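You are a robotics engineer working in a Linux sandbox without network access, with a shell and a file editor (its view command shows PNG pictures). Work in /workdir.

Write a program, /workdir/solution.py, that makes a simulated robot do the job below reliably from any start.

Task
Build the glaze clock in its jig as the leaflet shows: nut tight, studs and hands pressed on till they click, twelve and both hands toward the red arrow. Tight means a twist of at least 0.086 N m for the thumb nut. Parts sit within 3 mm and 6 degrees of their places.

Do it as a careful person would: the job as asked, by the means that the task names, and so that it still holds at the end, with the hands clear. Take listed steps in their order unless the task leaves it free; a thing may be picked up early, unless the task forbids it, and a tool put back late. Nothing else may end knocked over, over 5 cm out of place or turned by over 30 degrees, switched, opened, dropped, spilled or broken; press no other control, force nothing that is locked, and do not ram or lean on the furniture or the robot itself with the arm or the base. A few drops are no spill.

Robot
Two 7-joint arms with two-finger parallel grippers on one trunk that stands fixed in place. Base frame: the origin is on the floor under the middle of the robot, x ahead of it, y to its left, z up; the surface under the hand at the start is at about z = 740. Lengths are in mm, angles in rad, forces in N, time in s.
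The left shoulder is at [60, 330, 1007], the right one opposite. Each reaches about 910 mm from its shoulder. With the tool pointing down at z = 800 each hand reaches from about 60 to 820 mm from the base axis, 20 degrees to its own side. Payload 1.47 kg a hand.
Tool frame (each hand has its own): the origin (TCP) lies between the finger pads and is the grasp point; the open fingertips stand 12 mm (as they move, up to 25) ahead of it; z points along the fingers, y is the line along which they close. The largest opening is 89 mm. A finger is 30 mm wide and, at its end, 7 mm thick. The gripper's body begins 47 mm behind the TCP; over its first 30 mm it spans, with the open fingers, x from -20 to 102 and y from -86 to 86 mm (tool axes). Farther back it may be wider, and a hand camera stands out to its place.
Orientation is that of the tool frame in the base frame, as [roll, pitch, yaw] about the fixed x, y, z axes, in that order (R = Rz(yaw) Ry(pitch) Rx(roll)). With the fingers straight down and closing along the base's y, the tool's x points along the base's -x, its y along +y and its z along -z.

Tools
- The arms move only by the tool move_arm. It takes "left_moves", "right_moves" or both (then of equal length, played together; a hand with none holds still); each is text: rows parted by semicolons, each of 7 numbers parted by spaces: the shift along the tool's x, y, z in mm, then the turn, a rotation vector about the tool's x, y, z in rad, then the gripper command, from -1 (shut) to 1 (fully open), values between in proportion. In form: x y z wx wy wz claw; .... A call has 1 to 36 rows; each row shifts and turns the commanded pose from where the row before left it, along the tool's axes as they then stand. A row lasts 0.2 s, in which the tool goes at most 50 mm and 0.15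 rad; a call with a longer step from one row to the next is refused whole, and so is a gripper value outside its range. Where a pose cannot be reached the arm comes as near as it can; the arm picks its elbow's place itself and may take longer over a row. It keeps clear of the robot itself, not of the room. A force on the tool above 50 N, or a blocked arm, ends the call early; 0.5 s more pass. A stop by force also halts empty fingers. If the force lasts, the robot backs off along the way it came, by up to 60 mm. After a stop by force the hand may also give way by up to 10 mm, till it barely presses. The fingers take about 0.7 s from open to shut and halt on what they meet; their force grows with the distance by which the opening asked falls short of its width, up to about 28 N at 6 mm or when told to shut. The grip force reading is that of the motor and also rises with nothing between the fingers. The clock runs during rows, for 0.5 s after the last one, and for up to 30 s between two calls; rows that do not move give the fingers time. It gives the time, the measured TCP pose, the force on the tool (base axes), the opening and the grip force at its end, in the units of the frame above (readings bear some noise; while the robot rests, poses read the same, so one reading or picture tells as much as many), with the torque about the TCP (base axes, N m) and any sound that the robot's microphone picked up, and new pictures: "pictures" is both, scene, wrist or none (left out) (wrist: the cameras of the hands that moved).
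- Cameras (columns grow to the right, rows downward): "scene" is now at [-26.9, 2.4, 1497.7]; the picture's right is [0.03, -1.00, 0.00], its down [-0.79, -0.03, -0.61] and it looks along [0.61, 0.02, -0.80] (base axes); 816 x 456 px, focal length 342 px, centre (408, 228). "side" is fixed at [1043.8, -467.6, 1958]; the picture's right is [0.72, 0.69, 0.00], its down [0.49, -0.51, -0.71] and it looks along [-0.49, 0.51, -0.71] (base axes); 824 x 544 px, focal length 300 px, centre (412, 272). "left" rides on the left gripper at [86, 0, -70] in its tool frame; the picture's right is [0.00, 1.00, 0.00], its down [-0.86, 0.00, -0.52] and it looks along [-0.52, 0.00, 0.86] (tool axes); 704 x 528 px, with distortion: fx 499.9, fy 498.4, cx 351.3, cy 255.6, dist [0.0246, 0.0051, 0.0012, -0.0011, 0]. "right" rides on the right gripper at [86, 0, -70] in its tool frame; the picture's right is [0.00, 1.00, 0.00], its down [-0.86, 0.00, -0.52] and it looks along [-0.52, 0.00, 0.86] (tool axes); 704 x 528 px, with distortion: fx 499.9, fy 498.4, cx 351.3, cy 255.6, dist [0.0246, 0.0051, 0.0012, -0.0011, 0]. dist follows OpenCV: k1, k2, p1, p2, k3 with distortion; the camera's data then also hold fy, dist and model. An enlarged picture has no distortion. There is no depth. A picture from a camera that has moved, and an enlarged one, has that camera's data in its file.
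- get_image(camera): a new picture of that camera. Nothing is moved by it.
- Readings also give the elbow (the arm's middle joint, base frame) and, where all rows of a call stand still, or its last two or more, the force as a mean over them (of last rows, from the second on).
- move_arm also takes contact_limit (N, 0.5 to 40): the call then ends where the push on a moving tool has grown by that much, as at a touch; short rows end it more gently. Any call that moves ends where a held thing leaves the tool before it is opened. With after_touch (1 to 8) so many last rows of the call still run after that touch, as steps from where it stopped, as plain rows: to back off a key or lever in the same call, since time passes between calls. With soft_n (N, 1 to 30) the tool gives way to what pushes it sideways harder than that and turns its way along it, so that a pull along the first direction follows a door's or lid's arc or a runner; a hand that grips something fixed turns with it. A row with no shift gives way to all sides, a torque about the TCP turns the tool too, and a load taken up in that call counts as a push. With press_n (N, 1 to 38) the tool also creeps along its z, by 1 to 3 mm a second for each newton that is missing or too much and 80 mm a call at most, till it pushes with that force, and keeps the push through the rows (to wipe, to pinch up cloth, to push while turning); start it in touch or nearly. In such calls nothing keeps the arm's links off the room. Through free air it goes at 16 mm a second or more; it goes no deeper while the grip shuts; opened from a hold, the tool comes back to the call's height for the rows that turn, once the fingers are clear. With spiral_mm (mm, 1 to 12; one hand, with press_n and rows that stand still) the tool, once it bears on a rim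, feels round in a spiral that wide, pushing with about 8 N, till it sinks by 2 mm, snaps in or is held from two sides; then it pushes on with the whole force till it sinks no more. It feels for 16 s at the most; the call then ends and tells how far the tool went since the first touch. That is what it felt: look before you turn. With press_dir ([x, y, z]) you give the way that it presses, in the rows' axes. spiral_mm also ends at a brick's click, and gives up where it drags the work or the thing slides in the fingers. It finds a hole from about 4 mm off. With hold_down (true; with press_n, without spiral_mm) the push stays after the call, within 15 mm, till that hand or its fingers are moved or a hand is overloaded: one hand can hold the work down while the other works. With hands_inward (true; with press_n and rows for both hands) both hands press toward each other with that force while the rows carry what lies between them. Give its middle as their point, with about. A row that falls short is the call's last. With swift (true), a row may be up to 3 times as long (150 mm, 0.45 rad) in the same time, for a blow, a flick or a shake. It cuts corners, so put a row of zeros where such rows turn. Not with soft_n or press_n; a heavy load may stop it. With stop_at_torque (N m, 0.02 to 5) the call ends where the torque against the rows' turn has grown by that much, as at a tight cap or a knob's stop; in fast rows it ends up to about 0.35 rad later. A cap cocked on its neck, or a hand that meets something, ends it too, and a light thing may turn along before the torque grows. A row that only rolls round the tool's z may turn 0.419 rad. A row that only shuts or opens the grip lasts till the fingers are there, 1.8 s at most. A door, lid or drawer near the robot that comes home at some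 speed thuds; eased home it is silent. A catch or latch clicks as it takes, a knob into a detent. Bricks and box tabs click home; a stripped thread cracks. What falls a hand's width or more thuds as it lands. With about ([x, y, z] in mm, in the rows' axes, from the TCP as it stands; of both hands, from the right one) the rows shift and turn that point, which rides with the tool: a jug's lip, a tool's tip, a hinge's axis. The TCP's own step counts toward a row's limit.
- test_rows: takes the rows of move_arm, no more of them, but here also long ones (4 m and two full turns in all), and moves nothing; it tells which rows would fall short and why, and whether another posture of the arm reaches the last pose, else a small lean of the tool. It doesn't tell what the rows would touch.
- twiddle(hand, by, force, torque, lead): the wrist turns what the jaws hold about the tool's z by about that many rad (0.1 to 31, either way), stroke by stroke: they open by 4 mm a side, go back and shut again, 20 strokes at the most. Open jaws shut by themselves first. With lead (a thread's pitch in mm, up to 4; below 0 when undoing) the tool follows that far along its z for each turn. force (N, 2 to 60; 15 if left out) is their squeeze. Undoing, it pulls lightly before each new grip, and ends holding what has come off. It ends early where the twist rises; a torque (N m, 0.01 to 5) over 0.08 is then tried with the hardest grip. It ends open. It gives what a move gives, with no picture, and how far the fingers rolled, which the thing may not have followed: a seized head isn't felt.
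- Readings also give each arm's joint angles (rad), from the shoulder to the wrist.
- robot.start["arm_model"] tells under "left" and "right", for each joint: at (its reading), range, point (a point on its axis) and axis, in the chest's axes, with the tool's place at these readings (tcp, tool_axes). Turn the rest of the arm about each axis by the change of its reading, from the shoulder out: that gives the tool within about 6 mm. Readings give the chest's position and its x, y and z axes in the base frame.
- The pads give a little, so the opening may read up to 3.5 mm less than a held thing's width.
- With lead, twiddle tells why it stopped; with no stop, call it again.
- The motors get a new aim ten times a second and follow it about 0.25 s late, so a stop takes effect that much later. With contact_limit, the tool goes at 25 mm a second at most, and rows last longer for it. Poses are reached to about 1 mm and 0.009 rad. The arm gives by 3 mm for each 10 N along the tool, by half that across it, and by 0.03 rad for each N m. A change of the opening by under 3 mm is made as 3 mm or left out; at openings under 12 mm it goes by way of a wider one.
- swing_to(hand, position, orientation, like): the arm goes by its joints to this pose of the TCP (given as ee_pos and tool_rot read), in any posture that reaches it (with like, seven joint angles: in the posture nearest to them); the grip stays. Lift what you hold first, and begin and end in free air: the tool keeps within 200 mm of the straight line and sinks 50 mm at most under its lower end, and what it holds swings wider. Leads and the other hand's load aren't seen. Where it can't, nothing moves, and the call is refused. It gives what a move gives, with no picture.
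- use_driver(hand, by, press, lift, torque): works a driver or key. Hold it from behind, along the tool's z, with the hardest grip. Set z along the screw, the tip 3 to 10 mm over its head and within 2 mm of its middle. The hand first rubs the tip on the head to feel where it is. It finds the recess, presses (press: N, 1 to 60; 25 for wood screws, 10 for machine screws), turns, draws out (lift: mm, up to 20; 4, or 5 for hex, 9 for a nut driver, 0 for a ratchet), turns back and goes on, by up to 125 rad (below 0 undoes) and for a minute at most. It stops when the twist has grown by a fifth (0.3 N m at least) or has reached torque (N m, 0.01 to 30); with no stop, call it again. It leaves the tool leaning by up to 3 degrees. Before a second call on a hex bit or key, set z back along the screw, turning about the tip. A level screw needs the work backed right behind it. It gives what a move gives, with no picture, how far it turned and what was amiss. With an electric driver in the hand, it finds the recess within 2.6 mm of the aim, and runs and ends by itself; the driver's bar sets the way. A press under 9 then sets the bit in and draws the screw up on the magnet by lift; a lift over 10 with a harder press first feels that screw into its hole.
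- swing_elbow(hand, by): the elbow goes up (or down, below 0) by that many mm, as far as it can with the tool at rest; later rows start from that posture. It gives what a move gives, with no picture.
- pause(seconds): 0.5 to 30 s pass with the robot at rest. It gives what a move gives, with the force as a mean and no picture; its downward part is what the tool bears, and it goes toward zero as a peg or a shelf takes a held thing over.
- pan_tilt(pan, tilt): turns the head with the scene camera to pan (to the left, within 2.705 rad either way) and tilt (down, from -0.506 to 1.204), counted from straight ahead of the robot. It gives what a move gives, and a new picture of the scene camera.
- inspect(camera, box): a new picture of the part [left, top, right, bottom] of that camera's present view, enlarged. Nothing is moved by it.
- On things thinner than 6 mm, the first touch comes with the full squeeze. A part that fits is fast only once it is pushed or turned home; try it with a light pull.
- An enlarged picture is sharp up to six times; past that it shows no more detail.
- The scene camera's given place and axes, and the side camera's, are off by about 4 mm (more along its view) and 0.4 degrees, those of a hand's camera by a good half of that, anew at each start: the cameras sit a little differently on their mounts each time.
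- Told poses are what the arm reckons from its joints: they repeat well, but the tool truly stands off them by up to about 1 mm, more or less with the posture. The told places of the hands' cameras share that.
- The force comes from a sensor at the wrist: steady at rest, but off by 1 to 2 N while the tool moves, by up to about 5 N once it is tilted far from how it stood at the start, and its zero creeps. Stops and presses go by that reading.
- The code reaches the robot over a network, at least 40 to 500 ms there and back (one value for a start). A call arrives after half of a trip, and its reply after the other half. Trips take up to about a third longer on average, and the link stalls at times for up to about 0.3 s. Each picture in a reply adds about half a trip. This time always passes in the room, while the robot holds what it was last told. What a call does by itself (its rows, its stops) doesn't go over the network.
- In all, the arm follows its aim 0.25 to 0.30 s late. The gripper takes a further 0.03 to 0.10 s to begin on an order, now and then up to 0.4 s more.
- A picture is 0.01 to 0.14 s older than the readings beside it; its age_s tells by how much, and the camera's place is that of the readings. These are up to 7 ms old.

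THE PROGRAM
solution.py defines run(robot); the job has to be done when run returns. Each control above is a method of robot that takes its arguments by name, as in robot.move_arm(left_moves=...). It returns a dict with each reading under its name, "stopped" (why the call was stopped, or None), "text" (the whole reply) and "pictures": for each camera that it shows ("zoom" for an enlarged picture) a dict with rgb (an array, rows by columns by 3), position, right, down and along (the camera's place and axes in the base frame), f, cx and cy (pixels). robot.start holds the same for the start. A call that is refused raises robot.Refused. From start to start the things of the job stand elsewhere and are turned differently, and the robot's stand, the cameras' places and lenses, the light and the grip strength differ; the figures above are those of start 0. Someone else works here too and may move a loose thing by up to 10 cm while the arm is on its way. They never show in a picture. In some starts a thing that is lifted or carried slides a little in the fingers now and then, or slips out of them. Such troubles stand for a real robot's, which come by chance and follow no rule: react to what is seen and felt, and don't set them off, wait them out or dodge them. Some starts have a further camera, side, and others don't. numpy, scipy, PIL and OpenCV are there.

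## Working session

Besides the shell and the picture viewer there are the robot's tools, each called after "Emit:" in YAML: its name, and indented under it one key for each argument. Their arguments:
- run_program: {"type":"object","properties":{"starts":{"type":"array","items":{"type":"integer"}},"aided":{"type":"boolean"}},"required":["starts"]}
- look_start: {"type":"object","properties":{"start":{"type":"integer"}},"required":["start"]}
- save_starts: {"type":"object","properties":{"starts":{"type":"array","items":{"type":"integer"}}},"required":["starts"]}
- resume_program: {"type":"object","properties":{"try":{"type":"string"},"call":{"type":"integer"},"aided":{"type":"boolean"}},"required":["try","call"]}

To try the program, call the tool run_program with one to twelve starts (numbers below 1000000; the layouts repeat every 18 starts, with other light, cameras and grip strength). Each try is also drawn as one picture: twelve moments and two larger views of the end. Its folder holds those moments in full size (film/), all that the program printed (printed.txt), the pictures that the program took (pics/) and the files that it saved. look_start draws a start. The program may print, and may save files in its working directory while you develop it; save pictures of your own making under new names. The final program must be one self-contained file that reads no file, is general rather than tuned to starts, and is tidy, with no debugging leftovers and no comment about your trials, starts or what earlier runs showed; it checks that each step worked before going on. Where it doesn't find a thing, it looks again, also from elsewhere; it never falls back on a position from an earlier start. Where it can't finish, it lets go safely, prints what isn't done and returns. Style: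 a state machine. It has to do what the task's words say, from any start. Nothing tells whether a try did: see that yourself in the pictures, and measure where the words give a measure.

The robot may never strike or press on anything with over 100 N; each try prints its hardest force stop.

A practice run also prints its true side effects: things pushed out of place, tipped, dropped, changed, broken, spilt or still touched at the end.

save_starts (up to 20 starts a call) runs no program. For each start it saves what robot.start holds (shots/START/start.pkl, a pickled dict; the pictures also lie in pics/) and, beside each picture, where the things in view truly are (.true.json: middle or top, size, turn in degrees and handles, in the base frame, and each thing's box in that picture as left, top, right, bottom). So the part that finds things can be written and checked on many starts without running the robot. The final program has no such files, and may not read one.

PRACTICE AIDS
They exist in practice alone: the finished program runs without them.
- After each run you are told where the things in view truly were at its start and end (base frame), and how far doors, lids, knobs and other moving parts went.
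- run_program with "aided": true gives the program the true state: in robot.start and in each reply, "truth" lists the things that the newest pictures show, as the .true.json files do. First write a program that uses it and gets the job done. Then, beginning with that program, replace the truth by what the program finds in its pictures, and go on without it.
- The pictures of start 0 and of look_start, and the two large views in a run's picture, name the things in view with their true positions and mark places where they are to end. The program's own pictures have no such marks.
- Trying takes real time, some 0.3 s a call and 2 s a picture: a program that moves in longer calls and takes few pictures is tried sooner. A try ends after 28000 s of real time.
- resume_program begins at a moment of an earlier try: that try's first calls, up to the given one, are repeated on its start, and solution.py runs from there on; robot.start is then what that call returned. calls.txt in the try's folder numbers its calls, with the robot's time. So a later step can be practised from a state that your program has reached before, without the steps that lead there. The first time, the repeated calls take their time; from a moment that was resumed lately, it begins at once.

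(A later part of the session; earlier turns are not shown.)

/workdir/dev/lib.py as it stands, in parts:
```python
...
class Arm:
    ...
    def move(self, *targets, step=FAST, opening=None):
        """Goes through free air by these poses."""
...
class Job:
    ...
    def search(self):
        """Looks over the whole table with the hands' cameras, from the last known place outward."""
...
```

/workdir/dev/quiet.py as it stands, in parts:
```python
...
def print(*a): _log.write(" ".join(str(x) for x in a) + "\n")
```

```bash
cd /workdir; python dev/sum.py 033 70 | cut -c1-150 | sed 's/  L[0-9]* / /' | grep -v "dropped on purpose"
```

```text
033_start18 t=864.0 shifts=0 rubs=0 faceyaw=[]..[] hands=[]
 t23.6 TAKE_FITTING nut: ## take nut seen [ 526. -259.  762.] tilt 0; truth [526.0, -259.0, 762.0] tilt 0
 t46.7 SET_ON nut: ## back nut at [ 476. -144.  745.]
 t63.4 TAKE_FITTING nut: ## take nut seen [ 470. -140.  750.] tilt 90; truth [470.0, -141.0, 750.0] tilt 90
 t96.8 TAKE_FITTING nut: ## take nut seen [ 461. -143.  744.] tilt 180; truth [461.0, -144.0, 744.0] tilt 180
 t116.8 TAKE_FITTING nut: ## take nut seen [ 478. -133.  744.] tilt 180; truth [478.0, -134.0, 744.0] tilt 180
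 t140.5 TAKE_FITTING nut: ## take nut seen [ 463. -144.  750.] tilt 90; truth [463.0, -144.0, 750.0] tilt 90
 t180.8 TAKE_FITTING nut: ## take nut seen [ 461. -143.  744.] tilt 0; truth [462.0, -143.0, 744.0] tilt 0
 t197.6 SET_ON nut: ## OK nut after back; steps 20; truth [614.0, 0.0, 818.0] tilt 1
 t212.9 TAKE_FITTING nut: ## take nut seen [ 461. -144.  744.] tilt 0; truth [462.0, -144.0, 744.0] tilt 0
 t235.1 SET_ON nut: ## side nut at [ 463. -172.  745.]
 t250.3 TAKE_FITTING nut: ## take nut seen [ 469. -174.  744.] tilt 0; truth [470.0, -174.0, 744.0] tilt 0
 t266.9 SET_ON nut: ## OK nut after side; steps 8; truth [614.0, 1.0, 817.0] tilt 1
 t283.1 TAKE_FITTING nut: ## take nut seen [ 461. -158.  744.] tilt 0; truth [462.0, -158.0, 744.0] tilt 0
 t303.6 SET_ON nut: ## drop nut at [ 449. -158.  745.]
 t318.0 TAKE_FITTING nut: ## take nut seen [ 449. -159.  744.] tilt 0; truth [449.0, -160.0, 744.0] tilt 0
 t336.1 SET_ON nut: ## OK nut after drop; steps 8; truth [614.0, 0.0, 818.0] tilt 0
 t352.8 TAKE_FITTING nut: ## take nut seen [ 448. -159.  744.] tilt 0; truth [449.0, -159.0, 744.0] tilt 0
 t377.8 SET_ON nut: ## back nut at [ 463. -185.  745.]
 t395.4 TAKE_FITTING nut: ## take nut seen [ 458. -133.  744.] tilt 0; truth [458.0, -133.0, 744.0] tilt 0
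 t411.5 SET_ON nut: ## OK nut after back; steps 8; truth [614.0, 0.0, 819.0] tilt 0
 t430.0 TAKE_FITTING washer: ## take washer seen [ 529. -213.  759.] tilt 0; truth [530.0, -213.0, 759.0] tilt 0
 t451.8 SET_ON washer: ## drop washer at [449. 186. 745.]
 t457.9 TAKE_FITTING washer: ## take washer seen [442. 187. 741.] tilt 0; truth [442.0, 186.0, 741.0] tilt 0
 t496.6 TAKE_FITTING washer: the fingers missed the washer
 t511.9 SEARCH washer
 t536.6 TAKE_FITTING washer: ## take washer seen [593. 401. 747.] tilt 0; truth [447.0, 186.0, 752.0] tilt 90
 t570.2 TAKE_FITTING washer: the fingers missed the washer
 t575.2 TAKE_FITTING washer: ## take washer seen [593. 401. 747.] tilt 0; truth [447.0, 186.0, 752.0] tilt 90
 t608.5 TAKE_FITTING washer: the fingers missed the washer
 t609.2 RECOVER washer: ow 1 (left hand): the held thing left the tool; the commanded pose is now the measured one
 t613.3 TAKE_FITTING washer: ## take washer seen [593. 401. 747.] tilt 0; truth [447.0, 186.0, 752.0] tilt 90
 t646.5 TAKE_FITTING washer: the fingers missed the washer
 t655.2 TAKE_FITTING washer: ## take washer seen [593. 401. 747.] tilt 0; truth [447.0, 186.0, 752.0] tilt 90
 t690.1 TAKE_FITTING washer: the fingers missed the washer
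 t691.0 RECOVER washer: ow 1 (left hand): the held thing left the tool; the commanded pose is now the measured one
 t699.4 TAKE_FITTING washer: ## take washer seen [594. 401. 747.] tilt 0; truth [447.0, 186.0, 752.0] tilt 90
 t731.8 TAKE_FITTING washer: the fingers missed the washer
 t732.7 RECOVER washer: ow 1 (left hand): the held thing left the tool; the commanded pose is now the measured one
 t736.6 TAKE_FITTING washer: ## take washer seen [594. 401. 747.] tilt 0; truth [447.0, 186.0, 752.0] tilt 90
 t771.4 TAKE_FITTING washer: the fingers missed the washer
 t772.2 RECOVER washer: ow 1 (left hand): the held thing left the tool; the commanded pose is now the measured one
 t780.1 TAKE_FITTING washer: ## take washer seen [594. 401. 747.] tilt 0; truth [447.0, 186.0, 752.0] tilt 90
 t814.2 TAKE_FITTING washer: the fingers missed the washer
 t815.2 RECOVER washer: ow 1 (left hand): the held thing left the tool; the commanded pose is now the measured one
 t824.3 TAKE_FITTING washer: ## take washer seen [594. 401. 747.] tilt 0; truth [447.0, 186.0, 752.0] tilt 90
 t858.0 TAKE_FITTING washer: the fingers missed the washer
 t858.9 RECOVER washer: ow 1 (left hand): the held thing left the tool; the commanded pose is now the measured one
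033_start19 t=899.7 shifts=0 rubs=0 faceyaw=[]..[] hands=[]
 t36.7 TAKE_FITTING nut: ## take nut seen [ 572. -119.  762.] tilt 0; truth [573.0, -119.0, 762.0] tilt 0
 t57.9 SET_ON nut: ## back nut at [ 500. -155.  745.]
 t73.9 TAKE_FITTING nut: ## take nut seen [ 461. -136.  750.] tilt 90; truth [462.0, -136.0, 750.0] tilt 90
 t92.2 TAKE_FITTING nut: ## take nut seen [497. -31. 744.] tilt 0; truth [497.0, -31.0, 744.0] tilt 0
 t110.3 SET_ON nut: ## OK nut after back; steps 11; truth [666.0, 100.0, 818.0] tilt 0
 t127.4 TAKE_FITTING nut: ## take nut seen [499. -31. 745.] tilt 1; truth [500.0, -31.0, 744.0] tilt 0
 t148.6 SET_ON nut: ## side nut at [500. 148. 745.]
 t164.5 TAKE_FITTING nut: ## take nut seen [512. 144. 744.] tilt 0; truth [512.0, 144.0, 744.0] tilt 0
 t175.3 SET_ON nut: ## OK nut after side; steps 8; truth [666.0, 100.0, 820.0] tilt 1
 t185.7 TAKE_FITTING nut: ## take nut seen [499. 149. 744.] tilt 0; truth [500.0, 148.0, 744.0] tilt 0
 t200.2 SET_ON nut: ## drop nut at [500. 148. 745.]
 t213.7 TAKE_FITTING nut: ## take nut seen [499. 148. 744.] tilt 0; truth [500.0, 147.0, 744.0] tilt 0
 t225.3 SET_ON nut: ## OK nut after drop; steps 8; truth [665.0, 100.0, 818.0] tilt 1
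 t235.7 TAKE_FITTING nut: ## take nut seen [500. 149. 744.] tilt 0; truth [500.0, 148.0, 744.0] tilt 0
 t250.5 SET_ON nut: ## back nut at [568. 245. 745.]
 t256.1 SEARCH nut
 t263.4 TAKE_FITTING nut: ## take nut seen [610. 238. 744.] tilt 180; truth [611.0, 237.0, 744.0] tilt 180
 t282.2 TAKE_FITTING nut: ## take nut seen [613. 148. 756.] tilt 180; truth [623.0, 258.0, 744.0] tilt 180
 t285.6 TAKE_FITTING nut: the nut is no longer where it was
 t289.1 TAKE_FITTING nut: ## take nut seen [623. 258. 744.] tilt 180; truth [623.0, 258.0, 744.0] tilt 180
 t308.6 TAKE_FITTING nut: ## take nut seen [636. 259. 750.] tilt 90; truth [636.0, 259.0, 744.0] tilt 180
 t327.0 TAKE_FITTING nut: ## take nut seen [614. 153. 762.] tilt 90; truth [649.0, 253.0, 744.0] tilt 180
 t327.0 TAKE_FITTING nut: no hand can get at the nut
 t329.7 TAKE_FITTING nut: ## take nut seen [649. 252. 744.] tilt 180; truth [649.0, 253.0, 744.0] tilt 180
 t350.5 TAKE_FITTING nut: ## take nut seen [661. 265. 744.] tilt 180; truth [661.0, 264.0, 744.0] tilt 180
 t370.9 TAKE_FITTING nut: ## take nut seen [675. 262. 744.] tilt 180; truth [675.0, 261.0, 744.0] tilt 180
 t391.2 TAKE_FITTING nut: ## take nut seen [622. 191. 744.] tilt 0; truth [693.0, 251.0, 744.0] tilt 180
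 t395.6 TAKE_FITTING nut: the nut is no longer where it was
 t402.4 TAKE_FITTING nut: ## take nut seen [693. 252. 744.] tilt 0; truth [693.0, 251.0, 744.0] tilt 180
 t413.4 SET_ON nut: ## OK nut after back; steps 40; truth [665.0, 100.0, 818.0] tilt 179
 t431.5 TAKE_FITTING washer: ## take washer seen [574. -73. 759.] tilt 0; truth [575.0, -73.0, 759.0] tilt 0
 t455.1 SET_ON washer: ## drop washer at [514.  -3. 745.]
 t469.2 TAKE_FITTING washer: ## take washer seen [514.  -4. 741.] tilt 0; truth [515.0, -4.0, 741.0] tilt 0
 t510.0 TAKE_FITTING washer: ## take washer seen [574. -72. 759.] tilt 0; truth [575.0, -72.0, 759.0] tilt 0
 t530.8 SET_ON washer: ## OK washer after drop; steps 11; truth [667.0, 100.0, 815.0] tilt 1
 t549.6 TAKE_FITTING washer: ## take washer seen [576. -73. 759.] tilt 0; truth [576.0, -72.0, 759.0] tilt 0
 t569.3 SET_ON washer: ## drop washer at [582. 258. 745.]
 t575.3 TAKE_FITTING washer: ## take washer seen [599. 279. 741.] tilt 0; truth [599.0, 279.0, 741.0] tilt 0
 t607.0 TAKE_FITTING washer: the fingers missed the washer
 t607.9 RECOVER washer: ow 1 (left hand): the held thing left the tool; the commanded pose is now the measured one
 t609.6 TAKE_FITTING washer: ## take washer seen [599. 276. 741.] tilt 0; truth [599.0, 275.0, 741.0] tilt 0
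 t624.6 TAKE_FITTING washer: ow 1 (left hand): the held thing left the tool; the commanded pose is now the measured one
 t641.6 TAKE_FITTING washer: the fingers missed the washer
 t642.6 RECOVER washer: ow 1 (left hand): the held thing left the tool; the commanded pose is now the measured one
 t644.7 TAKE_FITTING washer: ## take washer seen [603. 271. 741.] tilt 0; truth [603.0, 270.0, 741.0] tilt 0
 t677.2 TAKE_FITTING washer: the fingers missed the washer
 t678.2 RECOVER washer: ow 1 (left hand): the held thing left the tool; the commanded pose is now the measured one
 t680.3 TAKE_FITTING washer: ## take washer seen [603. 268. 741.] tilt 0; truth [603.0, 268.0, 741.0] tilt 0
 t733.4 TAKE_FITTING washer: ## take washer seen [575. -72. 759.] tilt 0; truth [575.0, -72.0, 759.0] tilt 0
 t751.6 SET_ON washer: ## OK washer after drop; steps 23; truth [665.0, 101.0, 815.0] tilt 0
 t773.0 TAKE_FITTING washer: ## take washer seen [576. -70. 759.] tilt 0; truth [576.0, -71.0, 759.0] tilt 0
 t792.5 SET_ON washer: ## drop washer at [500. 134. 745.]
 t797.7 TAKE_FITTING washer: ## take washer seen [501. 135. 741.] tilt 0; truth [501.0, 134.0, 741.0] tilt 0
 t832.0 TAKE_FITTING washer: the fingers missed the washer
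 t832.9 RECOVER washer: ow 1 (left hand): the held thing left the tool; the commanded pose is now the measured one
 t834.6 TAKE_FITTING washer: ## take washer seen [503. 135. 741.] tilt 0; truth [503.0, 135.0, 741.0] tilt 0
 t870.0 TAKE_FITTING washer: ## take washer seen [574. -73. 759.] tilt 0; truth [575.0, -73.0, 759.0] tilt 0
 t886.7 SET_ON washer: ## OK washer after drop; steps 15; truth [666.0, 100.0, 817.0] tilt 1
033_start20 t=650.1 shifts=0 rubs=0 faceyaw=[]..[] hands=[]
 t29.5 TAKE_FITTING nut: ## take nut seen [ 351. -147.  762.] tilt 0; truth [351.0, -148.0, 762.0] tilt 0
 t52.2 SET_ON nut: ## back nut at [436. 194. 745.]
 t61.1 TAKE_FITTING nut: ## take nut seen [392. 166. 744.] tilt 0; truth [392.0, 166.0, 744.0] tilt 0
 t70.9 SET_ON nut: ## OK nut after back; steps 8; truth [465.0, 49.0, 818.0] tilt 0
 t81.3 TAKE_FITTING nut: ## take nut seen [395. 194. 744.] tilt 0; truth [395.0, 194.0, 744.0] tilt 0
 t95.5 SET_ON nut: ## side nut at [422. 194. 745.]
 t110.4 TAKE_FITTING nut: ## take nut seen [434.  84. 762.] tilt 90; truth [461.0, 185.0, 744.0] tilt 180
 t110.4 TAKE_FITTING nut: no hand can get at the nut
 t113.1 TAKE_FITTING nut: ## take nut seen [460. 185. 744.] tilt 180; truth [461.0, 185.0, 744.0] tilt 180
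 t132.4 TAKE_FITTING nut: ## take nut seen [437. 194. 744.] tilt 180; truth [437.0, 194.0, 744.0] tilt 180
 t158.5 TAKE_FITTING nut: ## take nut seen [434. 192. 744.] tilt 180; truth [434.0, 193.0, 744.0] tilt 180
 t179.7 TAKE_FITTING nut: ## take nut seen [421. 218. 750.] tilt 90; truth [422.0, 218.0, 750.0] tilt 90
 t207.9 TAKE_FITTING nut: ## take nut seen [394. 224. 744.] tilt 0; truth [394.0, 224.0, 744.0] tilt 0
 t217.9 SET_ON nut: ## OK nut after side; steps 24; truth [466.0, 50.0, 817.0] tilt 1
 t228.2 TAKE_FITTING nut: ## take nut seen [394. 222. 745.] tilt 0; truth [395.0, 222.0, 744.0] tilt 0
 t242.3 SET_ON nut: ## drop nut at [382. 236. 745.]
 t255.7 TAKE_FITTING nut: ## take nut seen [381. 237. 744.] tilt 0; truth [381.0, 236.0, 744.0] tilt 0
 t266.3 SET_ON nut: ## OK nut after drop; steps 8; truth [465.0, 50.0, 819.0] tilt 0
 t276.1 TAKE_FITTING nut: ## take nut seen [396. 222. 744.] tilt 0; truth [396.0, 222.0, 744.0] tilt 0
 t291.0 SET_ON nut: ## back nut at [436. 194. 745.]
 t303.0 RECOVER nut: the left arm fell short of its goal
 t308.8 RECOVER nut: the left arm fell short of its goal
 t314.5 RECOVER nut: the left arm fell short of its goal
 t320.3 RECOVER nut: the left arm fell short of its goal
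 t326.0 RECOVER nut: the left arm fell short of its goal
 t334.3 SEARCH nut
 t339.6 TAKE_FITTING nut: ## take nut seen [484. 181. 744.] tilt 180; truth [485.0, 181.0, 744.0] tilt 180
 t361.1 TAKE_FITTING nut: ## take nut seen [423. 195. 750.] tilt 90; truth [424.0, 196.0, 750.0] tilt 90
 t395.9 TAKE_FITTING nut: ## take nut seen [420. 194. 744.] tilt 0; truth [420.0, 195.0, 744.0] tilt 0
 t405.9 SET_ON nut: ## OK nut after back; steps 21; truth [465.0, 50.0, 817.0] tilt 0
 t420.0 TAKE_FITTING washer: ## take washer seen [ 353. -102.  759.] tilt 0; truth [353.0, -102.0, 759.0] tilt 0
 t442.1 SET_ON washer: ## drop washer at [600. 194. 745.]
 t449.3 TAKE_FITTING washer: ## take washer seen [598. 206. 741.] tilt 0; truth [598.0, 206.0, 741.0] tilt 180
 t480.7 TAKE_FITTING washer: ## take washer seen [ 353. -101.  759.] tilt 0; truth [354.0, -101.0, 759.0] tilt 180
 t498.7 SET_ON washer: ## OK washer after drop; steps 11; truth [466.0, 51.0, 816.0] tilt 179
 t514.9 SEARCH washer
 t519.2 LOCATE washer: the washer does not show from near
 t521.2 SEARCH washer
 t552.4 LOCATE washer: the washer does not show from near
 t554.2 SEARCH washer
 t561.9 LOCATE washer: the washer does not show from near
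 t563.8 SEARCH washer
 t568.8 LOCATE washer: the washer does not show from near
 t570.6 SEARCH washer
 t576.0 LOCATE washer: the washer does not show from near
 t578.7 SEARCH washer
 t581.9 LOCATE washer: the washer does not show from near
 t583.7 SEARCH washer
 t588.2 LOCATE washer: the washer does not show from near
 t591.7 SEARCH washer
 t596.0 LOCATE washer: the washer does not show from near
 t597.8 TAKE_FITTING washer: ## take washer seen [555. 347. 747.] tilt 0; truth [358.0, -98.0, 760.0] tilt 125
 t631.0 TAKE_FITTING washer: the fingers missed the washer
 t632.1 RECOVER washer: ow 1 (left hand): the held thing left the tool; the commanded pose is now the measured one
 t637.1 SEARCH washer
 t645.9 LOCATE washer: the washer does not show from near
033_start21 t=840.0 shifts=0 rubs=0 faceyaw=[]..[] hands=[]
 t21.4 TAKE_FITTING nut: ## take nut seen [ 475. -222.  762.] tilt 0; truth [475.0, -222.0, 762.0] tilt 0
 t49.7 SET_ON nut: ## back nut at [398.  76. 745.]
 t67.6 TAKE_FITTING nut: ## take nut seen [403. 136. 744.] tilt 0; truth [404.0, 136.0, 744.0] tilt 0
 t78.4 SET_ON nut: ## OK nut after back; steps 8; truth [563.0, -1.0, 819.0] tilt 1
 t88.0 TAKE_FITTING nut: ## take nut seen [398. 117. 744.] tilt 0; truth [399.0, 117.0, 744.0] tilt 0
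 t103.5 SET_ON nut: ## side nut at [398. 117. 745.]
 t108.6 TAKE_FITTING nut: ## take nut seen [460. 100. 744.] tilt 180; truth [459.0, 100.0, 744.0] tilt 180
 t144.7 TAKE_FITTING nut: ## take nut seen [427. 114. 744.] tilt 180; truth [428.0, 114.0, 744.0] tilt 180
 t178.3 TAKE_FITTING nut: ## take nut seen [425. 116. 744.] tilt 180; truth [426.0, 116.0, 744.0] tilt 180
 t197.1 TAKE_FITTING nut: ## take nut seen [422. 106. 744.] tilt 180; truth [423.0, 106.0, 744.0] tilt 180
 t218.5 TAKE_FITTING nut: ## take nut seen [417. 105. 744.] tilt 180; truth [417.0, 105.0, 744.0] tilt 180
 t260.9 TAKE_FITTING nut: ## take nut seen [411. 116. 750.] tilt 90; truth [412.0, 116.0, 750.0] tilt 90
 t280.2 TAKE_FITTING nut: ## take nut seen [411. 117. 744.] tilt 0; truth [412.0, 116.0, 744.0] tilt 0
 t290.9 SET_ON nut: ## OK nut after side; steps 26; truth [565.0, 0.0, 817.0] tilt 1
 t301.1 TAKE_FITTING nut: ## take nut seen [411. 117. 744.] tilt 0; truth [412.0, 117.0, 744.0] tilt 0
 t315.3 SET_ON nut: ## drop nut at [412. 103. 745.]
 t328.2 TAKE_FITTING nut: ## take nut seen [413. 106. 744.] tilt 0; truth [414.0, 106.0, 744.0] tilt 0
 t340.2 SET_ON nut: ## OK nut after drop; steps 8; truth [564.0, 0.0, 817.0] tilt 0
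 t349.9 TAKE_FITTING nut: ## take nut seen [411. 117. 745.] tilt 1; truth [412.0, 117.0, 744.0] tilt 0
 t365.6 SET_ON nut: ## back nut at [453. 131. 745.]
 t383.2 TAKE_FITTING nut: ## take nut seen [450. 151. 744.] tilt 180; truth [451.0, 151.0, 744.0] tilt 180
 t404.9 TAKE_FITTING nut: ## take nut seen [411. 105. 744.] tilt 180; truth [412.0, 105.0, 744.0] tilt 180
 t445.3 TAKE_FITTING nut: ## take nut seen [412. 117. 750.] tilt 90; truth [413.0, 117.0, 750.0] tilt 90
 t482.1 TAKE_FITTING nut: ## take nut seen [410. 116. 744.] tilt 0; truth [411.0, 116.0, 744.0] tilt 0
 t493.6 SET_ON nut: ## OK nut after back; steps 17; truth [564.0, 0.0, 818.0] tilt 1
 t507.6 TAKE_FITTING washer: ## take washer seen [ 474. -176.  759.] tilt 0; truth [475.0, -176.0, 759.0] tilt 0
 t532.0 SET_ON washer: ## drop washer at [453. 282. 745.]
 t537.5 TAKE_FITTING washer: ## take washer seen [454. 284. 741.] tilt 0; truth [455.0, 284.0, 741.0] tilt 0
 t568.8 TAKE_FITTING washer: the fingers missed the washer
 t569.8 RECOVER washer: ow 1 (left hand): the held thing left the tool; the commanded pose is now the measured one
 t571.6 TAKE_FITTING washer: ## take washer seen [455. 280. 741.] tilt 0; truth [456.0, 280.0, 741.0] tilt 0
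 t604.8 SEARCH washer
 t630.6 LOCATE washer: the washer does not show from near
 t633.2 SEARCH washer
 t636.2 LOCATE washer: the washer does not show from near
 t639.6 SEARCH washer
 t644.3 LOCATE washer: the washer does not show from near
 t646.3 SEARCH washer
 t649.2 TAKE_FITTING washer: ## take washer seen [629. 146. 747.] tilt 0; truth [475.0, -181.0, 760.0] tilt 52
 t683.5 TAKE_FITTING washer: the fingers missed the washer
 t684.5 RECOVER washer: ow 1 (left hand): the held thing left the tool; the commanded pose is now the measured one
 t689.9 TAKE_FITTING washer: ## take washer seen [604. 129. 747.] tilt 0; truth [475.0, -181.0, 760.0] tilt 52
 t730.4 TAKE_FITTING washer: the fingers missed the washer
 t731.5 RECOVER washer: w 1 (right hand): the held thing left the tool; the commanded pose is now the measured one
 t739.4 SEARCH washer
 t742.4 TAKE_FITTING washer: ## take washer seen [629. 146. 747.] tilt 0; truth [475.0, -181.0, 760.0] tilt 52
 t778.1 TAKE_FITTING washer: the fingers missed the washer
 t779.0 RECOVER washer: ow 1 (left hand): the held thing left the tool; the commanded pose is now the measured one
 t784.4 TAKE_FITTING washer: ## take washer seen [604. 128. 747.] tilt 0; truth [475.0, -181.0, 760.0] tilt 52
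 t820.4 TAKE_FITTING washer: the fingers missed the washer
 t821.7 RECOVER washer: w 1 (right hand): the held thing left the tool; the commanded pose is now the measured one
 t829.3 SEARCH washer
 t833.8 LOCATE washer: the washer does not show from near
```

```bash
cd /workdir; grep -n "" runs/033_start21/log.txt | awk -F: '{print}' | sed -n '/ 571.6 /,/ 606/p' | cut -c1-170 | head -50; echo; grep -n "" runs/033_start20/log.txt | sed -n '/ 449.3 /,/ 516/p' | cut -c1-170 | head -70
```

```text
528:   571.6 l move5  p[415.2, 288.4, 819.3] w88.8 F[-0.1, 0.2, -0.6] q[0.2, 0.2, 0.1] e14 
529:n051_located_washer at [455.3 279.9 740. ]
530:== TAKE_FITTING washer
531:!! ## take washer seen [455. 280. 741.] tilt 0; truth [456.0, 280.0, 741.0] tilt 0
532:      grip for washer cost 0.0 -> 0.0 room 5.8 left slide 0.0 width 24.0 gap 10.0 lean 0.00 roll -0.35
533:   573.9 l move7  p[455.3, 280.2, 795.5] w61.6 F[0.0, -0.2, 0.0] q[0.2, -0.0, 0.5] e6 
534:n052_take_washer share 1.00/59 at [454.9 280.3 740. ]
535:      moved by [-0.4   0.43  0.  ]
536:   575.1 l move1  p[454.9, 279.3, 795.5] w33.5 F[0.1, 0.0, -0.1] q[0.2, -0.0, 0.5] e6 
537:   575.9 l move1  p[454.9, 280.0, 785.7] w33.5 F[0.1, -0.5, 0.4] q[0.2, -0.1, 0.5] e8 
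538:   577.9 l move7 {'contact_limit': 5.0} p[455.3, 280.1, 765.3] w33.5 F[0.1, -0.3, 0.2] q[0.2, -0.1, 0.5] e13 
539:   578.9 l move1  p[455.0, 280.1, 765.0] w28.9 F[0.0, -0.1, 0.4] q[0.2, -0.1, 0.5] e13 
540:   580.1 l move3 {'press_n': 3} p[454.9, 280.0, 764.8] w28.9 F[0.8, -0.5, 1.8] q[0.2, -0.1, 0.4] e13 
541:   581.2 l move1  p[454.8, 279.9, 765.0] w23.7 F[-0.3, -0.5, 4.0] q[0.2, -0.1, 0.5] e12 
542:   588.0 l move27  p[474.2, -177.3, 803.1] w23.7 F[-0.1, -0.1, 0.1] q[0.4, -0.3, 1.0] e47 
543:n053_held_washer share 0.94/49 at [ 473.8 -176.9  777.6]
544:      held change [-0.56 -0.09  0.25] [-0.   -0.01 -0.  ]
545:   589.8 l move3  p[474.6, -177.4, 803.3] w23.7 F[-0.1, -0.3, 0.0] q[0.4, -0.3, 1.0] e47 
546:   592.2 l move7 {'contact_limit': 5} p[474.8, -177.9, 786.7] w23.7 F[0.2, -0.3, -0.1] q[0.4, -0.3, 1.0] e48 stopped in row 7 (left hand): the force on the tool chang
547:   593.2 l move1  p[474.8, -177.9, 786.8] w36.4 F[0.1, -0.4, 0.1] q[0.4, -0.3, 1.0] e48 
548:   594.8 l move1  p[474.0, -177.9, 830.1] w36.4 F[0.1, -0.1, 0.1] q[0.4, -0.3, 1.1] e46 
549:== NEXT_PART washer
550:== LOCATE washer
551:   599.0 l move17  p[300.5, 530.8, 959.3] w36.4 F[-0.2, -0.3, 0.5] q[-0.3, -0.2, 1.1] e49 
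552:   602.3 r move10  p[438.8, -192.7, 840.5] w88.8 F[-0.3, 0.1, 0.0] q[0.4, 0.2, 0.2] e18 
553:   603.9 r move1  p[438.1, -191.2, 840.4] w88.8 F[-0.3, -0.1, -0.3] q[0.4, 0.2, 0.2] e19 
554:   604.8 r move1  p[438.6, -191.5, 841.4] w88.8 F[-0.4, 0.1, -0.1] q[0.4, 0.2, 0.2] e18 
555:n054_not_seen_washer
556:== SEARCH washer
557:   606.5 r move3  p[452.6, -185.2, 964.4] w88.8 F[-0.3, 0.0, 0.1] q[0.4, 0.2, 0.7] e44 

474:   449.3 l move1  p[562.1, 202.8, 819.6] w88.9 F[1.3, 0.3, -0.1] q[0.1, -0.1, 0.2] e11 
475:n047_located_washer at [597.8 205.9 740. ]
476:== TAKE_FITTING washer
477:!! ## take washer seen [598. 206. 741.] tilt 0; truth [598.0, 206.0, 741.0] tilt 180
478:      grip for washer cost 0.1 -> 0.1 room 5.8 left slide 0.0 width 24.0 gap 10.0 lean 0.00 roll -0.70
479:   452.0 l move9  p[597.6, 205.8, 822.3] w61.9 F[1.4, 0.1, -0.2] q[0.3, -0.2, 0.8] e28 
480:   453.0 l move1  p[597.7, 205.5, 795.0] w61.9 F[1.1, 0.1, -0.3] q[0.2, -0.2, 0.8] e30 
481:n048_take_washer share 1.00/59 at [597.4 205.7 740. ]
482:      moved by [-0.41 -0.19  0.  ]
483:   454.4 l move1  p[597.7, 205.8, 794.9] w33.9 F[0.9, 0.1, -0.2] q[0.2, -0.2, 0.8] e30 
484:   455.2 l move1  p[597.6, 205.7, 785.4] w33.9 F[1.4, 0.3, -0.3] q[0.2, -0.2, 0.7] e30 
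485:   457.2 l move7 {'contact_limit': 5.0} p[598.2, 205.9, 764.7] w33.9 F[1.5, -0.2, 0.7] q[0.2, -0.2, 0.7] e31 
486:   458.2 l move1  p[598.0, 205.7, 765.1] w28.0 F[0.8, -0.1, 0.9] q[0.2, -0.2, 0.7] e31 
487:   459.5 l move3 {'press_n': 3} p[598.1, 205.7, 765.0] w28.0 F[-0.7, 0.6, 4.1] q[0.2, -0.2, 0.7] e31 
488:   460.5 l move1  p[598.2, 205.6, 765.2] w23.4 F[-0.5, 0.4, 4.3] q[0.2, -0.2, 0.7] e31 
489:   466.1 l move24  p[352.5, -100.3, 801.4] w23.4 F[1.0, 0.7, -0.3] q[0.4, -0.3, 0.7] e46 
490:   466.9 l move1  p[352.8, -100.2, 801.7] w23.4 F[1.0, 0.6, -0.3] q[0.4, -0.3, 0.7] e46 
491:   467.9 l move1  p[353.0, -100.3, 803.1] w23.4 F[1.0, 0.3, -0.2] q[0.4, -0.3, 0.7] e46 
492:n049_held_washer share 0.94/48 at [352.4 -99.5 777.5]
493:      held change [-0.93 -0.03  0.4 ] [ 0.    -0.002  0.   ]
494:   469.6 l move3  p[353.6, -101.3, 803.4] w23.4 F[1.1, 0.4, -0.2] q[0.4, -0.3, 0.7] e47 
495:   471.7 l move7 {'contact_limit': 5} p[353.5, -100.9, 783.2] w23.4 F[1.4, -0.1, 0.2] q[0.4, -0.3, 0.7] e49 
496:   472.7 l move1  p[353.4, -100.8, 783.1] w36.0 F[1.3, 0.1, -0.2] q[0.4, -0.3, 0.7] e49 
497:   473.5 l move1  p[353.5, -100.2, 828.7] w36.0 F[1.1, 0.0, -0.3] q[0.5, -0.2, 0.8] e42 
498:== NEXT_PART washer
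499:== LOCATE washer
500:   477.3 l move15  p[299.2, 530.4, 959.2] w36.0 F[1.1, 0.2, -0.5] q[-0.3, -0.2, 1.1] e50 
501:   480.7 r move13  p[323.1, -123.3, 837.8] w88.9 F[0.1, 0.4, 0.2] q[0.4, 0.5, 0.3] e43 
502:n050_located_washer at [ 353.3 -101.   758. ]
503:      saw red stud [ 302.4 -160.1  748. ] axis [ 0.    1.   -0.03] merit 0.96 score 1.64
504:      saw purple stud [322.1 -41.9 748. ] axis [-0.32  0.95 -0.03] merit 0.96 score 1.72
505:      saw pink stud [ 309.1 -185.9  748. ] axis [-0.81  0.59 -0.03] merit 0.96 score 1.69
506:      saw brown stud [310.6 -79.2 748. ] axis [-0.96 -0.26 -0.03] merit 0.87 score 1.43
507:== TAKE_FITTING washer
508:!! ## take washer seen [ 353. -101.  759.] tilt 0; truth [354.0, -101.0, 759.0] tilt 180
509:      grip for washer cost 0.6 -> 0.6 room 6.3 left slide 0.0 width 24.0 gap 10.0 lean 0.00 roll 0.70
510:   485.0 r move13  p[300.2, -530.3, 959.8] w88.9 F[0.1, 0.0, 0.2] q[-0.0, -0.0, 1.1] e5 
511:   488.8 l move16  p[353.9, -100.5, 808.4] w61.9 F[1.3, 0.3, -0.7] q[0.6, -0.3, 0.8] e60 
512:   489.6 l move1  p[353.2, -101.4, 809.4] w61.9 F[1.2, 0.5, -0.3] q[0.6, -0.3, 0.8] e60 
513:   490.4 l move1  p[354.0, -101.2, 810.5] w61.9 F[1.3, 0.4, 0.0] q[0.6, -0.3, 0.8] e59 
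514:n051_take_washer share 0.86/59 at [ 352.7 -101.2  758. ]
515:      moved by [-0.56 -0.16  0.  ]
516:   491.6 l move1  p[353.3, -100.8, 810.5] w33.9 F[1.6, 0.2, 0.0] q[0.6, -0.3, 0.8] e60 
517:   492.4 l move1  p[352.8, -100.3, 800.7] w33.9 F[1.1, 0.4, -0.3] q[0.5, -0.3, 0.8] e61 
518:   494.5 l move7 {'contact_limit': 5.0} p[353.4, -100.1, 780.1] w33.9 F[1.3, 0.3, 0.0] q[0.5, -0.4, 0.7] e63 
519:   495.5 l move1  p[353.6, -100.0, 780.1] w23.4 F[1.0, 0.3, -0.3] q[0.5, -0.4, 0.7] e64 
520:== SET_ON washer
521:   498.7 l move13  p[464.7, 50.9, 836.1] w23.4 F[1.2, 0.6, -0.8] q[0.5, -0.2, 0.8] e33 
522:n052_held_washer share 0.93/44 at [462.6  50.5 813.1]
523:      held change [-2.14  0.49  0.31] [0.    0.059 0.   ]
524:!! ## OK washer after drop; steps 11; truth [466.0, 51.0, 816.0] tilt 179
525:   502.3 l move12  p[356.1, -99.1, 801.1] w23.4 F[1.2, 0.6, -0.2] q[0.5, -0.3, 0.8] e56 
526:   504.4 l move7 {'contact_limit': 5} p[357.5, -99.1, 784.7] w23.4 F[1.4, 0.5, 0.3] q[0.5, -0.3, 0.8] e58 stopped in row 7 (left hand): the force on the tool changed 
527:   505.4 l move1  p[357.5, -99.1, 784.7] w35.7 F[1.4, 0.3, -0.1] q[0.5, -0.3, 0.8] e59 
528:   506.3 l move1  p[356.2, -98.9, 829.2] w35.7 F[1.8, 0.7, -0.8] q[0.5, -0.2, 0.8] e52 
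529:== NEXT_PART washer
530:== LOCATE washer
531:   509.9 l move15  p[301.7, 529.1, 964.4] w35.7 F[1.5, 0.3, -0.5] q[-0.3, -0.2, 1.1] e57 
532:   510.7 l move1  p[301.5, 529.2, 963.7] w35.7 F[1.3, 0.3, -0.6] q[-0.3, -0.2, 1.1] e56 
533:   511.5 l move1  p[300.5, 530.1, 960.3] w35.7 F[1.4, 0.3, -0.3] q[-0.3, -0.2, 1.1] e57 
534:   514.9 r move13  p[322.6, -122.8, 841.7] w88.9 F[0.3, 0.4, 0.2] q[0.4, 0.5, 0.3] e46 
535:n053_not_seen_washer
536:== SEARCH washer
537:   516.4 r move3  p[335.3, -114.6, 963.0] w88.9 F[-0.6, 0.2, -0.1] q[0.4, 0.4, 0.8] e76 
```

```bash
cd /workdir && for s in 18 19 20 21; do echo == $s; awk '/## take washer seen/{ if ($0 ~ /741\.\]/) {on=1; print substr($0,1,90)} else on=0 } on && /move1|move3|move7/ && /w2[0-9]|w1[0-9]|w[0-9]\.|w33/ {printf "%s %s%s%s %s %s%s%s | ", $3, "", "", "", $(NF-7), $(NF-6), $(NF-5), $(NF-4)} /^== (RECOVER|NEXT)/{if(on)print ""; on=0}' runs/033_start$s/log.txt >/dev/null; python - <<E
import re
L=open('runs/033_start$s/log.txt').read().split('\n'); on=False
for l in L:
    if '## take washer' in l:
        on='741.]' in l
        if on: print('\n'+l[6:45],end=' ')
    elif l.startswith('== ') and 'TAKE' not in l: on=False
    elif on:
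        m=re.search(r' ([lr]) move(\d+) (\{.*\})? ?p\[(.*?)\] w(\S+) F\[(.*?)\]',l)
        if m:
            z=float(m[4].split(',')[2]); 
            if z<770: print(f"{'P' if m[3] and 'press' in m[3] else ''}z{z-760:.1f}w{m[5]}f{m[6].split(',')[2].strip()}",end=' ')
E
done
```

```text
== 18

take washer seen [442. 187. 741.] tilt  z5.1w33.6f0.1 z5.0w28.4f0.3 Pz5.0w28.4f3.8 z6.4w22.4f6.0 z5.9w28.0f0.0 Pz5.0w28.0f4.7 z5.0w24.0f4.3 z4.9w28.0f0.0 Pz4.8w28.0f5.0 z6.3w24.4f6.1 z5.8w28.0f-0.1 Pz4.9w28.0f4.7 z6.7w21.6f6.4 z6.8w28.0f0.1 Pz5.1w28.0f2.6 z6.3w23.6f5.6 z6.4w28.4f0.0 Pz5.1w28.4f3.9 z6.7w24.4f6.9 z4.8w2.0f4.7 == 19

take washer seen [514.  -4. 741.] tilt  z5.2w33.9f0.5 z5.2w28.1f0.6 Pz4.8w28.1f4.4 z4.9w24.1f4.2 z4.9w27.5f4.3 Pz4.9w28.1f3.3 z4.9w24.4f5.3 z4.8w28.4f0.7 Pz4.8w28.4f4.6 z4.9w24.4f4.0 z4.7w28.4f4.8 Pz4.8w28.4f3.6 z4.8w24.1f2.2 z4.7w28.1f3.3 Pz4.7w28.1f3.3 z4.8w24.1f4.0 z4.7w28.1f3.6 Pz4.7w28.1f1.4 z4.9w23.5f1.5 
take washer seen [599. 279. 741.] tilt  z4.8w33.9f0.0 z5.1w28.1f0.8 Pz5.1w28.1f4.4 z5.3w24.4f3.4 z5.1w28.1f4.2 Pz5.1w28.1f3.0 z5.3w23.5f3.1 z5.1w28.4f3.2 Pz5.1w28.4f3.3 z5.9w23.5f3.3 z5.0w27.5f3.5 Pz5.0w27.5f3.5 z5.2w24.4f3.5 z5.0w28.4f2.7 Pz5.0w28.4f2.7 z6.3w22.0f6.5 z6.5w28.7f-0.2 Pz5.0w28.7f3.6 z5.7w22.3f4.1 z6.4w0.0f6.8 
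take washer seen [599. 276. 741.] tilt  z4.9w33.6f0.4 z5.2w28.1f0.6 Pz5.1w27.5f4.1 z5.3w24.1f4.1 z5.2w27.5f-0.1 Pz5.1w27.5f4.9 z6.6w24.4f1.8 z6.7w28.1f2.3 Pz6.5w28.4f3.5 z7.2w23.2f3.4 z7.1w28.4f-0.4 Pz5.3w28.4f4.5 z6.0w23.5f4.7 z6.1w28.4f-0.2 Pz5.3w28.7f4.6 z6.1w24.4f5.2 z6.5w28.1f-0.4 Pz5.2w28.1f3.6 z6.5w22.0f5.9 z6.3w0.0f6.2 
take washer seen [603. 271. 741.] tilt  z5.0w33.6f0.4 z5.2w28.7f0.6 Pz5.2w28.7f3.2 z6.4w22.0f6.2 z6.0w28.1f-0.1 Pz5.1w28.1f5.5 z6.3w24.9f6.5 z5.3w28.4f-0.1 Pz5.3w28.4f4.5 z5.8w22.9f4.4 z6.2w28.4f-0.4 Pz5.0w28.4f4.4 z6.4w22.0f7.0 z6.7w28.4f-0.2 Pz5.0w28.7f4.8 z6.4w22.0f7.4 z6.9w28.4f-0.1 Pz5.2w28.4f2.9 z6.7w22.0f6.4 z6.4w0.0f6.2 
take washer seen [603. 268. 741.] tilt  z5.6w33.9f0.0 z5.7w28.1f0.0 Pz5.2w28.1f5.7 z5.4w23.5f4.9 z5.3w28.1f-0.2 Pz5.0w28.1f4.5 z5.2w23.5f4.6 z5.1w28.4f-0.3 Pz5.0w28.4f4.2 z5.2w23.5f4.6 z5.1w28.4f-0.2 Pz5.0w28.4f4.7 z5.3w24.1f4.6 z5.1w28.1f-0.2 Pz5.1w28.1f4.6 z5.3w23.5f5.5 
take washer seen [501. 135. 741.] tilt  z5.3w34.5f-0.1 z5.3w28.4f-0.1 Pz5.3w28.4f4.3 z6.0w24.1f7.6 z6.3w28.4f-0.1 Pz5.0w28.4f4.5 z6.2w24.1f4.6 z7.0w27.5f-0.1 Pz4.9w28.1f2.9 z5.1w24.4f5.0 z5.1w28.4f-0.1 Pz5.0w28.4f4.5 z6.4w21.5f7.4 z6.7w28.4f-0.2 Pz5.1w28.4f3.8 z5.6w24.1f5.1 z5.8w27.5f0.0 Pz5.2w27.5f4.2 z5.4w24.1f3.8 z6.4w0.0f7.9 
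take washer seen [503. 135. 741.] tilt  z5.0w33.9f0.3 z5.4w28.1f0.8 Pz5.3w28.1f4.1 z5.4w24.4f4.9 z5.4w28.1f-0.2 Pz5.3w28.4f5.5 z5.3w23.5f5.8 == 20

take washer seen [598. 206. 741.] tilt  z4.7w33.9f0.7 z5.1w28.0f0.9 Pz5.0w28.0f4.1 z5.2w23.4f4.3 == 21

take washer seen [454. 284. 741.] tilt  z4.4w34.1f0.3 z4.7w27.9f1.1 Pz4.6w27.9f2.4 z4.8w24.4f3.8 z4.8w27.9f0.1 Pz4.7w27.9f5.4 z6.1w22.0f5.9 z5.6w28.3f0.0 Pz4.8w28.3f4.3 z5.9w22.4f7.0 z6.6w28.9f0.0 Pz4.8w28.9f4.4 z5.1w22.4f5.0 z6.5w27.9f0.0 Pz4.6w27.9f5.4 z5.9w22.0f6.6 z6.4w28.3f0.1 Pz4.7w28.3f4.5 z4.9w24.1f4.7 z6.0w0.0f8.0 
take washer seen [455. 280. 741.] tilt  z5.3w33.5f0.2 z5.0w28.9f0.4 Pz4.8w28.9f1.8 z5.0w23.7f4.0 
```

```bash
cd /workdir && grep -n "" runs/033_start21/log.txt | sed -n '/ 108.6 /,/ 261/p' | grep -v "saw " | cut -c1-140 | head -90
```

```text
135:   108.6 l move6  p[367.1, 137.5, 819.2] w88.8 F[-0.2, 0.7, -0.8] q[0.3, 0.3, 0.1] e20 
136:n013_located_nut at [459.6 100.1 748. ]
137:== TAKE_FITTING nut
138:!! ## take nut seen [460. 100. 744.] tilt 180; truth [459.0, 100.0, 744.0] tilt 180
139:      grip for nut cost 0.1 -> 0.1 room 5.2 right slide 0.0 width 19.2 gap 10.0 lean 0.50 roll 0.64
140:   112.3 l move13  p[299.1, 530.5, 959.3] w88.8 F[0.1, 0.1, 0.1] q[-0.1, -0.0, 1.1] e16 
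141:   117.7 r move20  p[462.1, 103.2, 803.0] w56.8 F[0.5, -0.1, -1.7] q[0.7, -0.8, 1.7] e52 
142:   118.5 r move1  p[461.9, 103.2, 802.8] w56.8 F[0.4, -0.1, -1.8] q[0.7, -0.8, 1.7] e52 
143:   119.3 r move1  p[459.6, 104.8, 801.3] w56.8 F[0.4, -0.4, -1.6] q[0.7, -0.8, 1.7] e53 
144:n014_take_nut share 0.78/51 at [458.9 100.1 748. ]
145:      moved by [-0.64 -0.02  0.  ]
146:   120.5 r move1  p[459.5, 104.9, 801.4] w28.9 F[0.4, -0.5, -1.7] q[0.7, -0.8, 1.7] e53 
147:   121.3 r move1  p[459.6, 104.4, 791.8] w28.9 F[0.5, -0.5, -1.6] q[0.7, -0.8, 1.7] e53 
148:   123.3 r move7 {'contact_limit': 5.0} p[459.0, 103.6, 770.5] w28.9 F[0.4, -0.2, -1.5] q[0.7, -0.8, 1.7] e58 
149:   124.4 r move1  p[459.1, 103.5, 770.5] w19.6 F[0.6, -0.1, -1.7] q[0.7, -0.8, 1.7] e58 
150:   130.2 r move25  p[390.3, 123.3, 789.6] w19.6 F[0.5, -0.1, -1.8] q[0.5, -1.4, 1.2] e62 
151:   132.4 r move8 {'contact_limit': 5} p[390.9, 123.3, 768.1] w19.6 F[0.3, 0.0, -1.4] q[0.4, -1.4, 1.2] e64 
152:   133.4 r move1  p[391.0, 123.3, 768.2] w25.2 F[0.3, 0.2, -1.1] q[0.5, -1.4, 1.2] e64 
153:   135.0 r move1  p[391.1, 123.9, 812.3] w25.2 F[0.0, 0.0, -1.4] q[0.5, -1.4, 1.2] e59 
154:== NEXT_PART nut
155:== LOCATE nut
156:   139.0 r move16  p[301.2, -530.5, 959.2] w25.2 F[-0.1, 0.2, 0.0] q[-0.8, -0.6, 1.3] e178 
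157:   141.6 r swin  p[300.2, -530.3, 960.7] w25.6 F[-0.4, 0.2, -0.2] q[-0.0, -0.0, 1.1] e3 
158:   144.7 l move12  p[379.0, 136.3, 839.1] w88.8 F[0.0, 0.6, -0.5] q[0.4, 0.3, 0.2] e28 
159:n015_located_nut at [427.1 113.9 748. ]
160:== TAKE_FITTING nut
161:!! ## take nut seen [427. 114. 744.] tilt 180; truth [428.0, 114.0, 744.0] tilt 180
162:      grip for nut cost 0.0 -> 0.0 room 5.5 right slide 0.0 width 19.2 gap 10.0 lean 0.50 roll -0.25
163:   148.0 l move12  p[299.6, 530.6, 958.8] w88.8 F[0.1, 0.2, 0.2] q[-0.1, -0.0, 1.1] e13 
164:   152.0 r move16  p[429.7, 116.0, 801.3] w57.2 F[0.1, 0.2, -0.9] q[0.6, -0.4, 1.7] e51 
165:n016_take_nut share 0.75/51 at [427.5 113.7 748. ]
166:      moved by [ 0.4  -0.22  0.  ]
167:   153.2 r move1  p[430.1, 115.8, 801.5] w29.6 F[0.1, 0.2, -1.1] q[0.6, -0.4, 1.7] e52 
168:   154.1 r move1  p[430.5, 116.4, 791.4] w29.2 F[0.4, 0.3, -0.9] q[0.6, -0.4, 1.7] e51 
169:   156.2 r move7 {'contact_limit': 5.0} p[430.8, 116.1, 770.7] w29.2 F[0.4, 0.3, -1.3] q[0.6, -0.4, 1.7] e53 
170:   157.3 r move1  p[430.8, 116.1, 770.8] w20.0 F[0.1, 0.3, -1.0] q[0.6, -0.4, 1.7] e53 
171:   161.9 r move20  p[390.0, 118.7, 790.3] w20.0 F[0.4, 0.6, -1.1] q[0.3, -1.5, 1.0] e45 
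172:   164.1 r move8 {'contact_limit': 5} p[389.7, 118.4, 768.7] w20.0 F[-0.2, 0.1, -1.2] q[0.3, -1.6, 1.0] e46 
173:   165.1 r move1  p[389.6, 118.2, 768.4] w24.8 F[-0.1, 0.1, -1.1] q[0.3, -1.6, 1.0] e46 
174:   165.9 r move1  p[389.8, 117.9, 812.1] w24.8 F[0.5, -0.5, -1.4] q[0.3, -1.5, 1.0] e42 
175:== NEXT_PART nut
176:== LOCATE nut
177:   170.0 r move16  p[301.0, -529.7, 958.7] w24.8 F[0.0, 0.2, 0.0] q[-0.9, -0.7, 1.4] e203 
178:   170.8 r move1  p[301.0, -529.7, 958.8] w24.8 F[-0.2, 0.0, -0.2] q[-0.9, -0.7, 1.4] e203 
179:   171.6 r move1  p[300.6, -530.6, 959.7] w24.8 F[-0.3, 0.1, -0.1] q[-0.9, -0.7, 1.4] e203 
180:   173.6 r swin  p[300.1, -529.9, 959.8] w24.8 F[-0.4, 0.5, -0.3] q[-0.0, -0.0, 1.1] e4 
181:   176.6 l move12  p[377.7, 136.5, 839.7] w88.8 F[-0.1, 0.6, -0.6] q[0.4, 0.3, 0.2] e29 
182:   177.5 l move1  p[378.7, 136.8, 839.1] w88.8 F[0.0, 0.7, -0.4] q[0.4, 0.3, 0.2] e28 
183:   178.3 l move1  p[378.6, 136.7, 841.6] w88.8 F[0.2, 0.8, -0.1] q[0.4, 0.3, 0.2] e29 
184:n017_located_nut at [425.3 116.1 748. ]
185:== TAKE_FITTING nut
186:!! ## take nut seen [425. 116. 744.] tilt 180; truth [426.0, 116.0, 744.0] tilt 180
187:      grip for nut cost 0.0 -> 0.0 room 6.7 left slide 0.0 width 19.2 gap 10.0 lean 0.50 roll -0.10
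188:   180.8 l move8  p[428.7, 113.7, 801.2] w56.8 F[-0.1, -0.7, 1.0] q[0.4, -0.2, 1.3] e49 
189:n018_take_nut share 0.92/51 at [425.1 116.2 748. ]
190:      moved by [-0.21  0.13  0.  ]
191:   182.2 l move1  p[428.4, 113.8, 801.1] w28.9 F[0.0, -0.6, 1.1] q[0.4, -0.2, 1.3] e50 
192:   183.1 l move1  p[428.8, 113.6, 790.9] w28.9 F[-0.1, -0.6, 1.2] q[0.4, -0.2, 1.3] e51 
193:   185.1 l move7 {'contact_limit': 5.0} p[428.5, 113.8, 771.2] w28.9 F[-0.4, -0.8, 0.6] q[0.4, -0.3, 1.3] e57 
194:   186.1 l move1  p[428.5, 113.9, 771.3] w20.0 F[-0.3, -0.7, 0.7] q[0.4, -0.3, 1.3] e57 
195:   190.3 l move18  p[400.0, 135.5, 791.3] w20.0 F[0.4, 0.2, -1.1] q[0.4, 2.3, 0.6] e0 
196:   192.8 l move8 {'contact_limit': 5} p[399.8, 135.5, 769.9] w20.0 F[0.3, 0.2, -1.3] q[0.4, 2.3, 0.7] e11 stopped in row 8 (left hand): 
197:   193.9 l move1  p[399.8, 135.5, 769.8] w24.8 F[0.4, -0.2, -0.5] q[0.4, 2.3, 0.7] e11 
198:   194.7 l move1  p[398.5, 135.9, 814.4] w24.8 F[0.2, 0.0, -0.9] q[0.4, 2.2, 0.6] e13 
199:== NEXT_PART nut
200:== LOCATE nut
201:   197.1 l move9  p[380.7, 136.9, 842.4] w88.4 F[0.9, 0.6, -0.3] q[0.8, 0.7, 0.3] e69 
202:n019_located_nut at [421.7 105.7 748. ]
203:== TAKE_FITTING nut
204:!! ## take nut seen [422. 106. 744.] tilt 180; truth [423.0, 106.0, 744.0] tilt 180
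205:      grip for nut cost 0.0 -> 0.0 room 5.6 left slide 0.0 width 19.2 gap 10.0 lean 0.50 roll 0.24
206:   199.8 l move9  p[427.0, 104.1, 801.5] w57.6 F[-0.4, -0.8, 0.9] q[0.8, -0.3, 1.3] e103 
207:   200.7 l move1  p[426.5, 104.2, 801.8] w57.6 F[0.0, -0.8, 0.8] q[0.8, -0.3, 1.3] e102 
208:   201.5 l move1  p[425.3, 104.6, 800.9] w57.6 F[0.0, -0.8, 0.9] q[0.8, -0.3, 1.3] e103 
209:n020_take_nut share 0.67/51 at [421.2 106.5 748. ]
210:      moved by [-0.49  0.79  0.  ]
211:   202.7 l move1  p[425.3, 104.6, 800.9] w29.6 F[-0.1, -0.9, 0.9] q[0.8, -0.3, 1.3] e103 
212:   203.5 l move1  p[424.4, 104.5, 791.4] w29.6 F[-0.2, -0.9, 1.1] q[0.8, -0.3, 1.3] e107 
213:   205.5 l move7 {'contact_limit': 5.0} p[424.5, 105.7, 771.5] w29.6 F[-0.1, -0.6, 1.0] q[0.8, -0.4, 1.3] e108 
214:   206.7 l move1  p[424.4, 105.6, 771.6] w19.6 F[-0.3, -0.5, 1.3] q[0.8, -0.4, 1.3] e109 
215:   211.7 l move20  p[400.1, 135.9, 790.8] w19.6 F[0.5, -0.2, -1.2] q[0.7, -0.7, -0.8] e147 
216:   214.0 l move8 {'contact_limit': 5} p[400.3, 136.0, 768.8] w19.6 F[0.0, -0.5, 0.3] q[0.6, -0.7, -0.8] e155 
217:   215.0 l move1  p[400.1, 135.9, 768.7] w25.2 F[0.3, 0.0, -0.8] q[0.6, -0.7, -0.8] e155 
218:   215.8 l move1  p[399.1, 136.1, 814.2] w25.2 F[0.4, 0.2, -1.0] q[0.7, -0.8, -0.7] e132 
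219:== NEXT_PART nut
220:== LOCATE nut
221:   218.5 l move9  p[380.5, 137.3, 840.8] w88.8 F[0.4, 0.4, -0.4] q[2.1, -1.0, 0.4] e105 
222:n021_located_nut at [416.8 105.3 748. ]
223:== TAKE_FITTING nut
224:!! ## take nut seen [417. 105. 744.] tilt 180; truth [417.0, 105.0, 744.0] tilt 180
```

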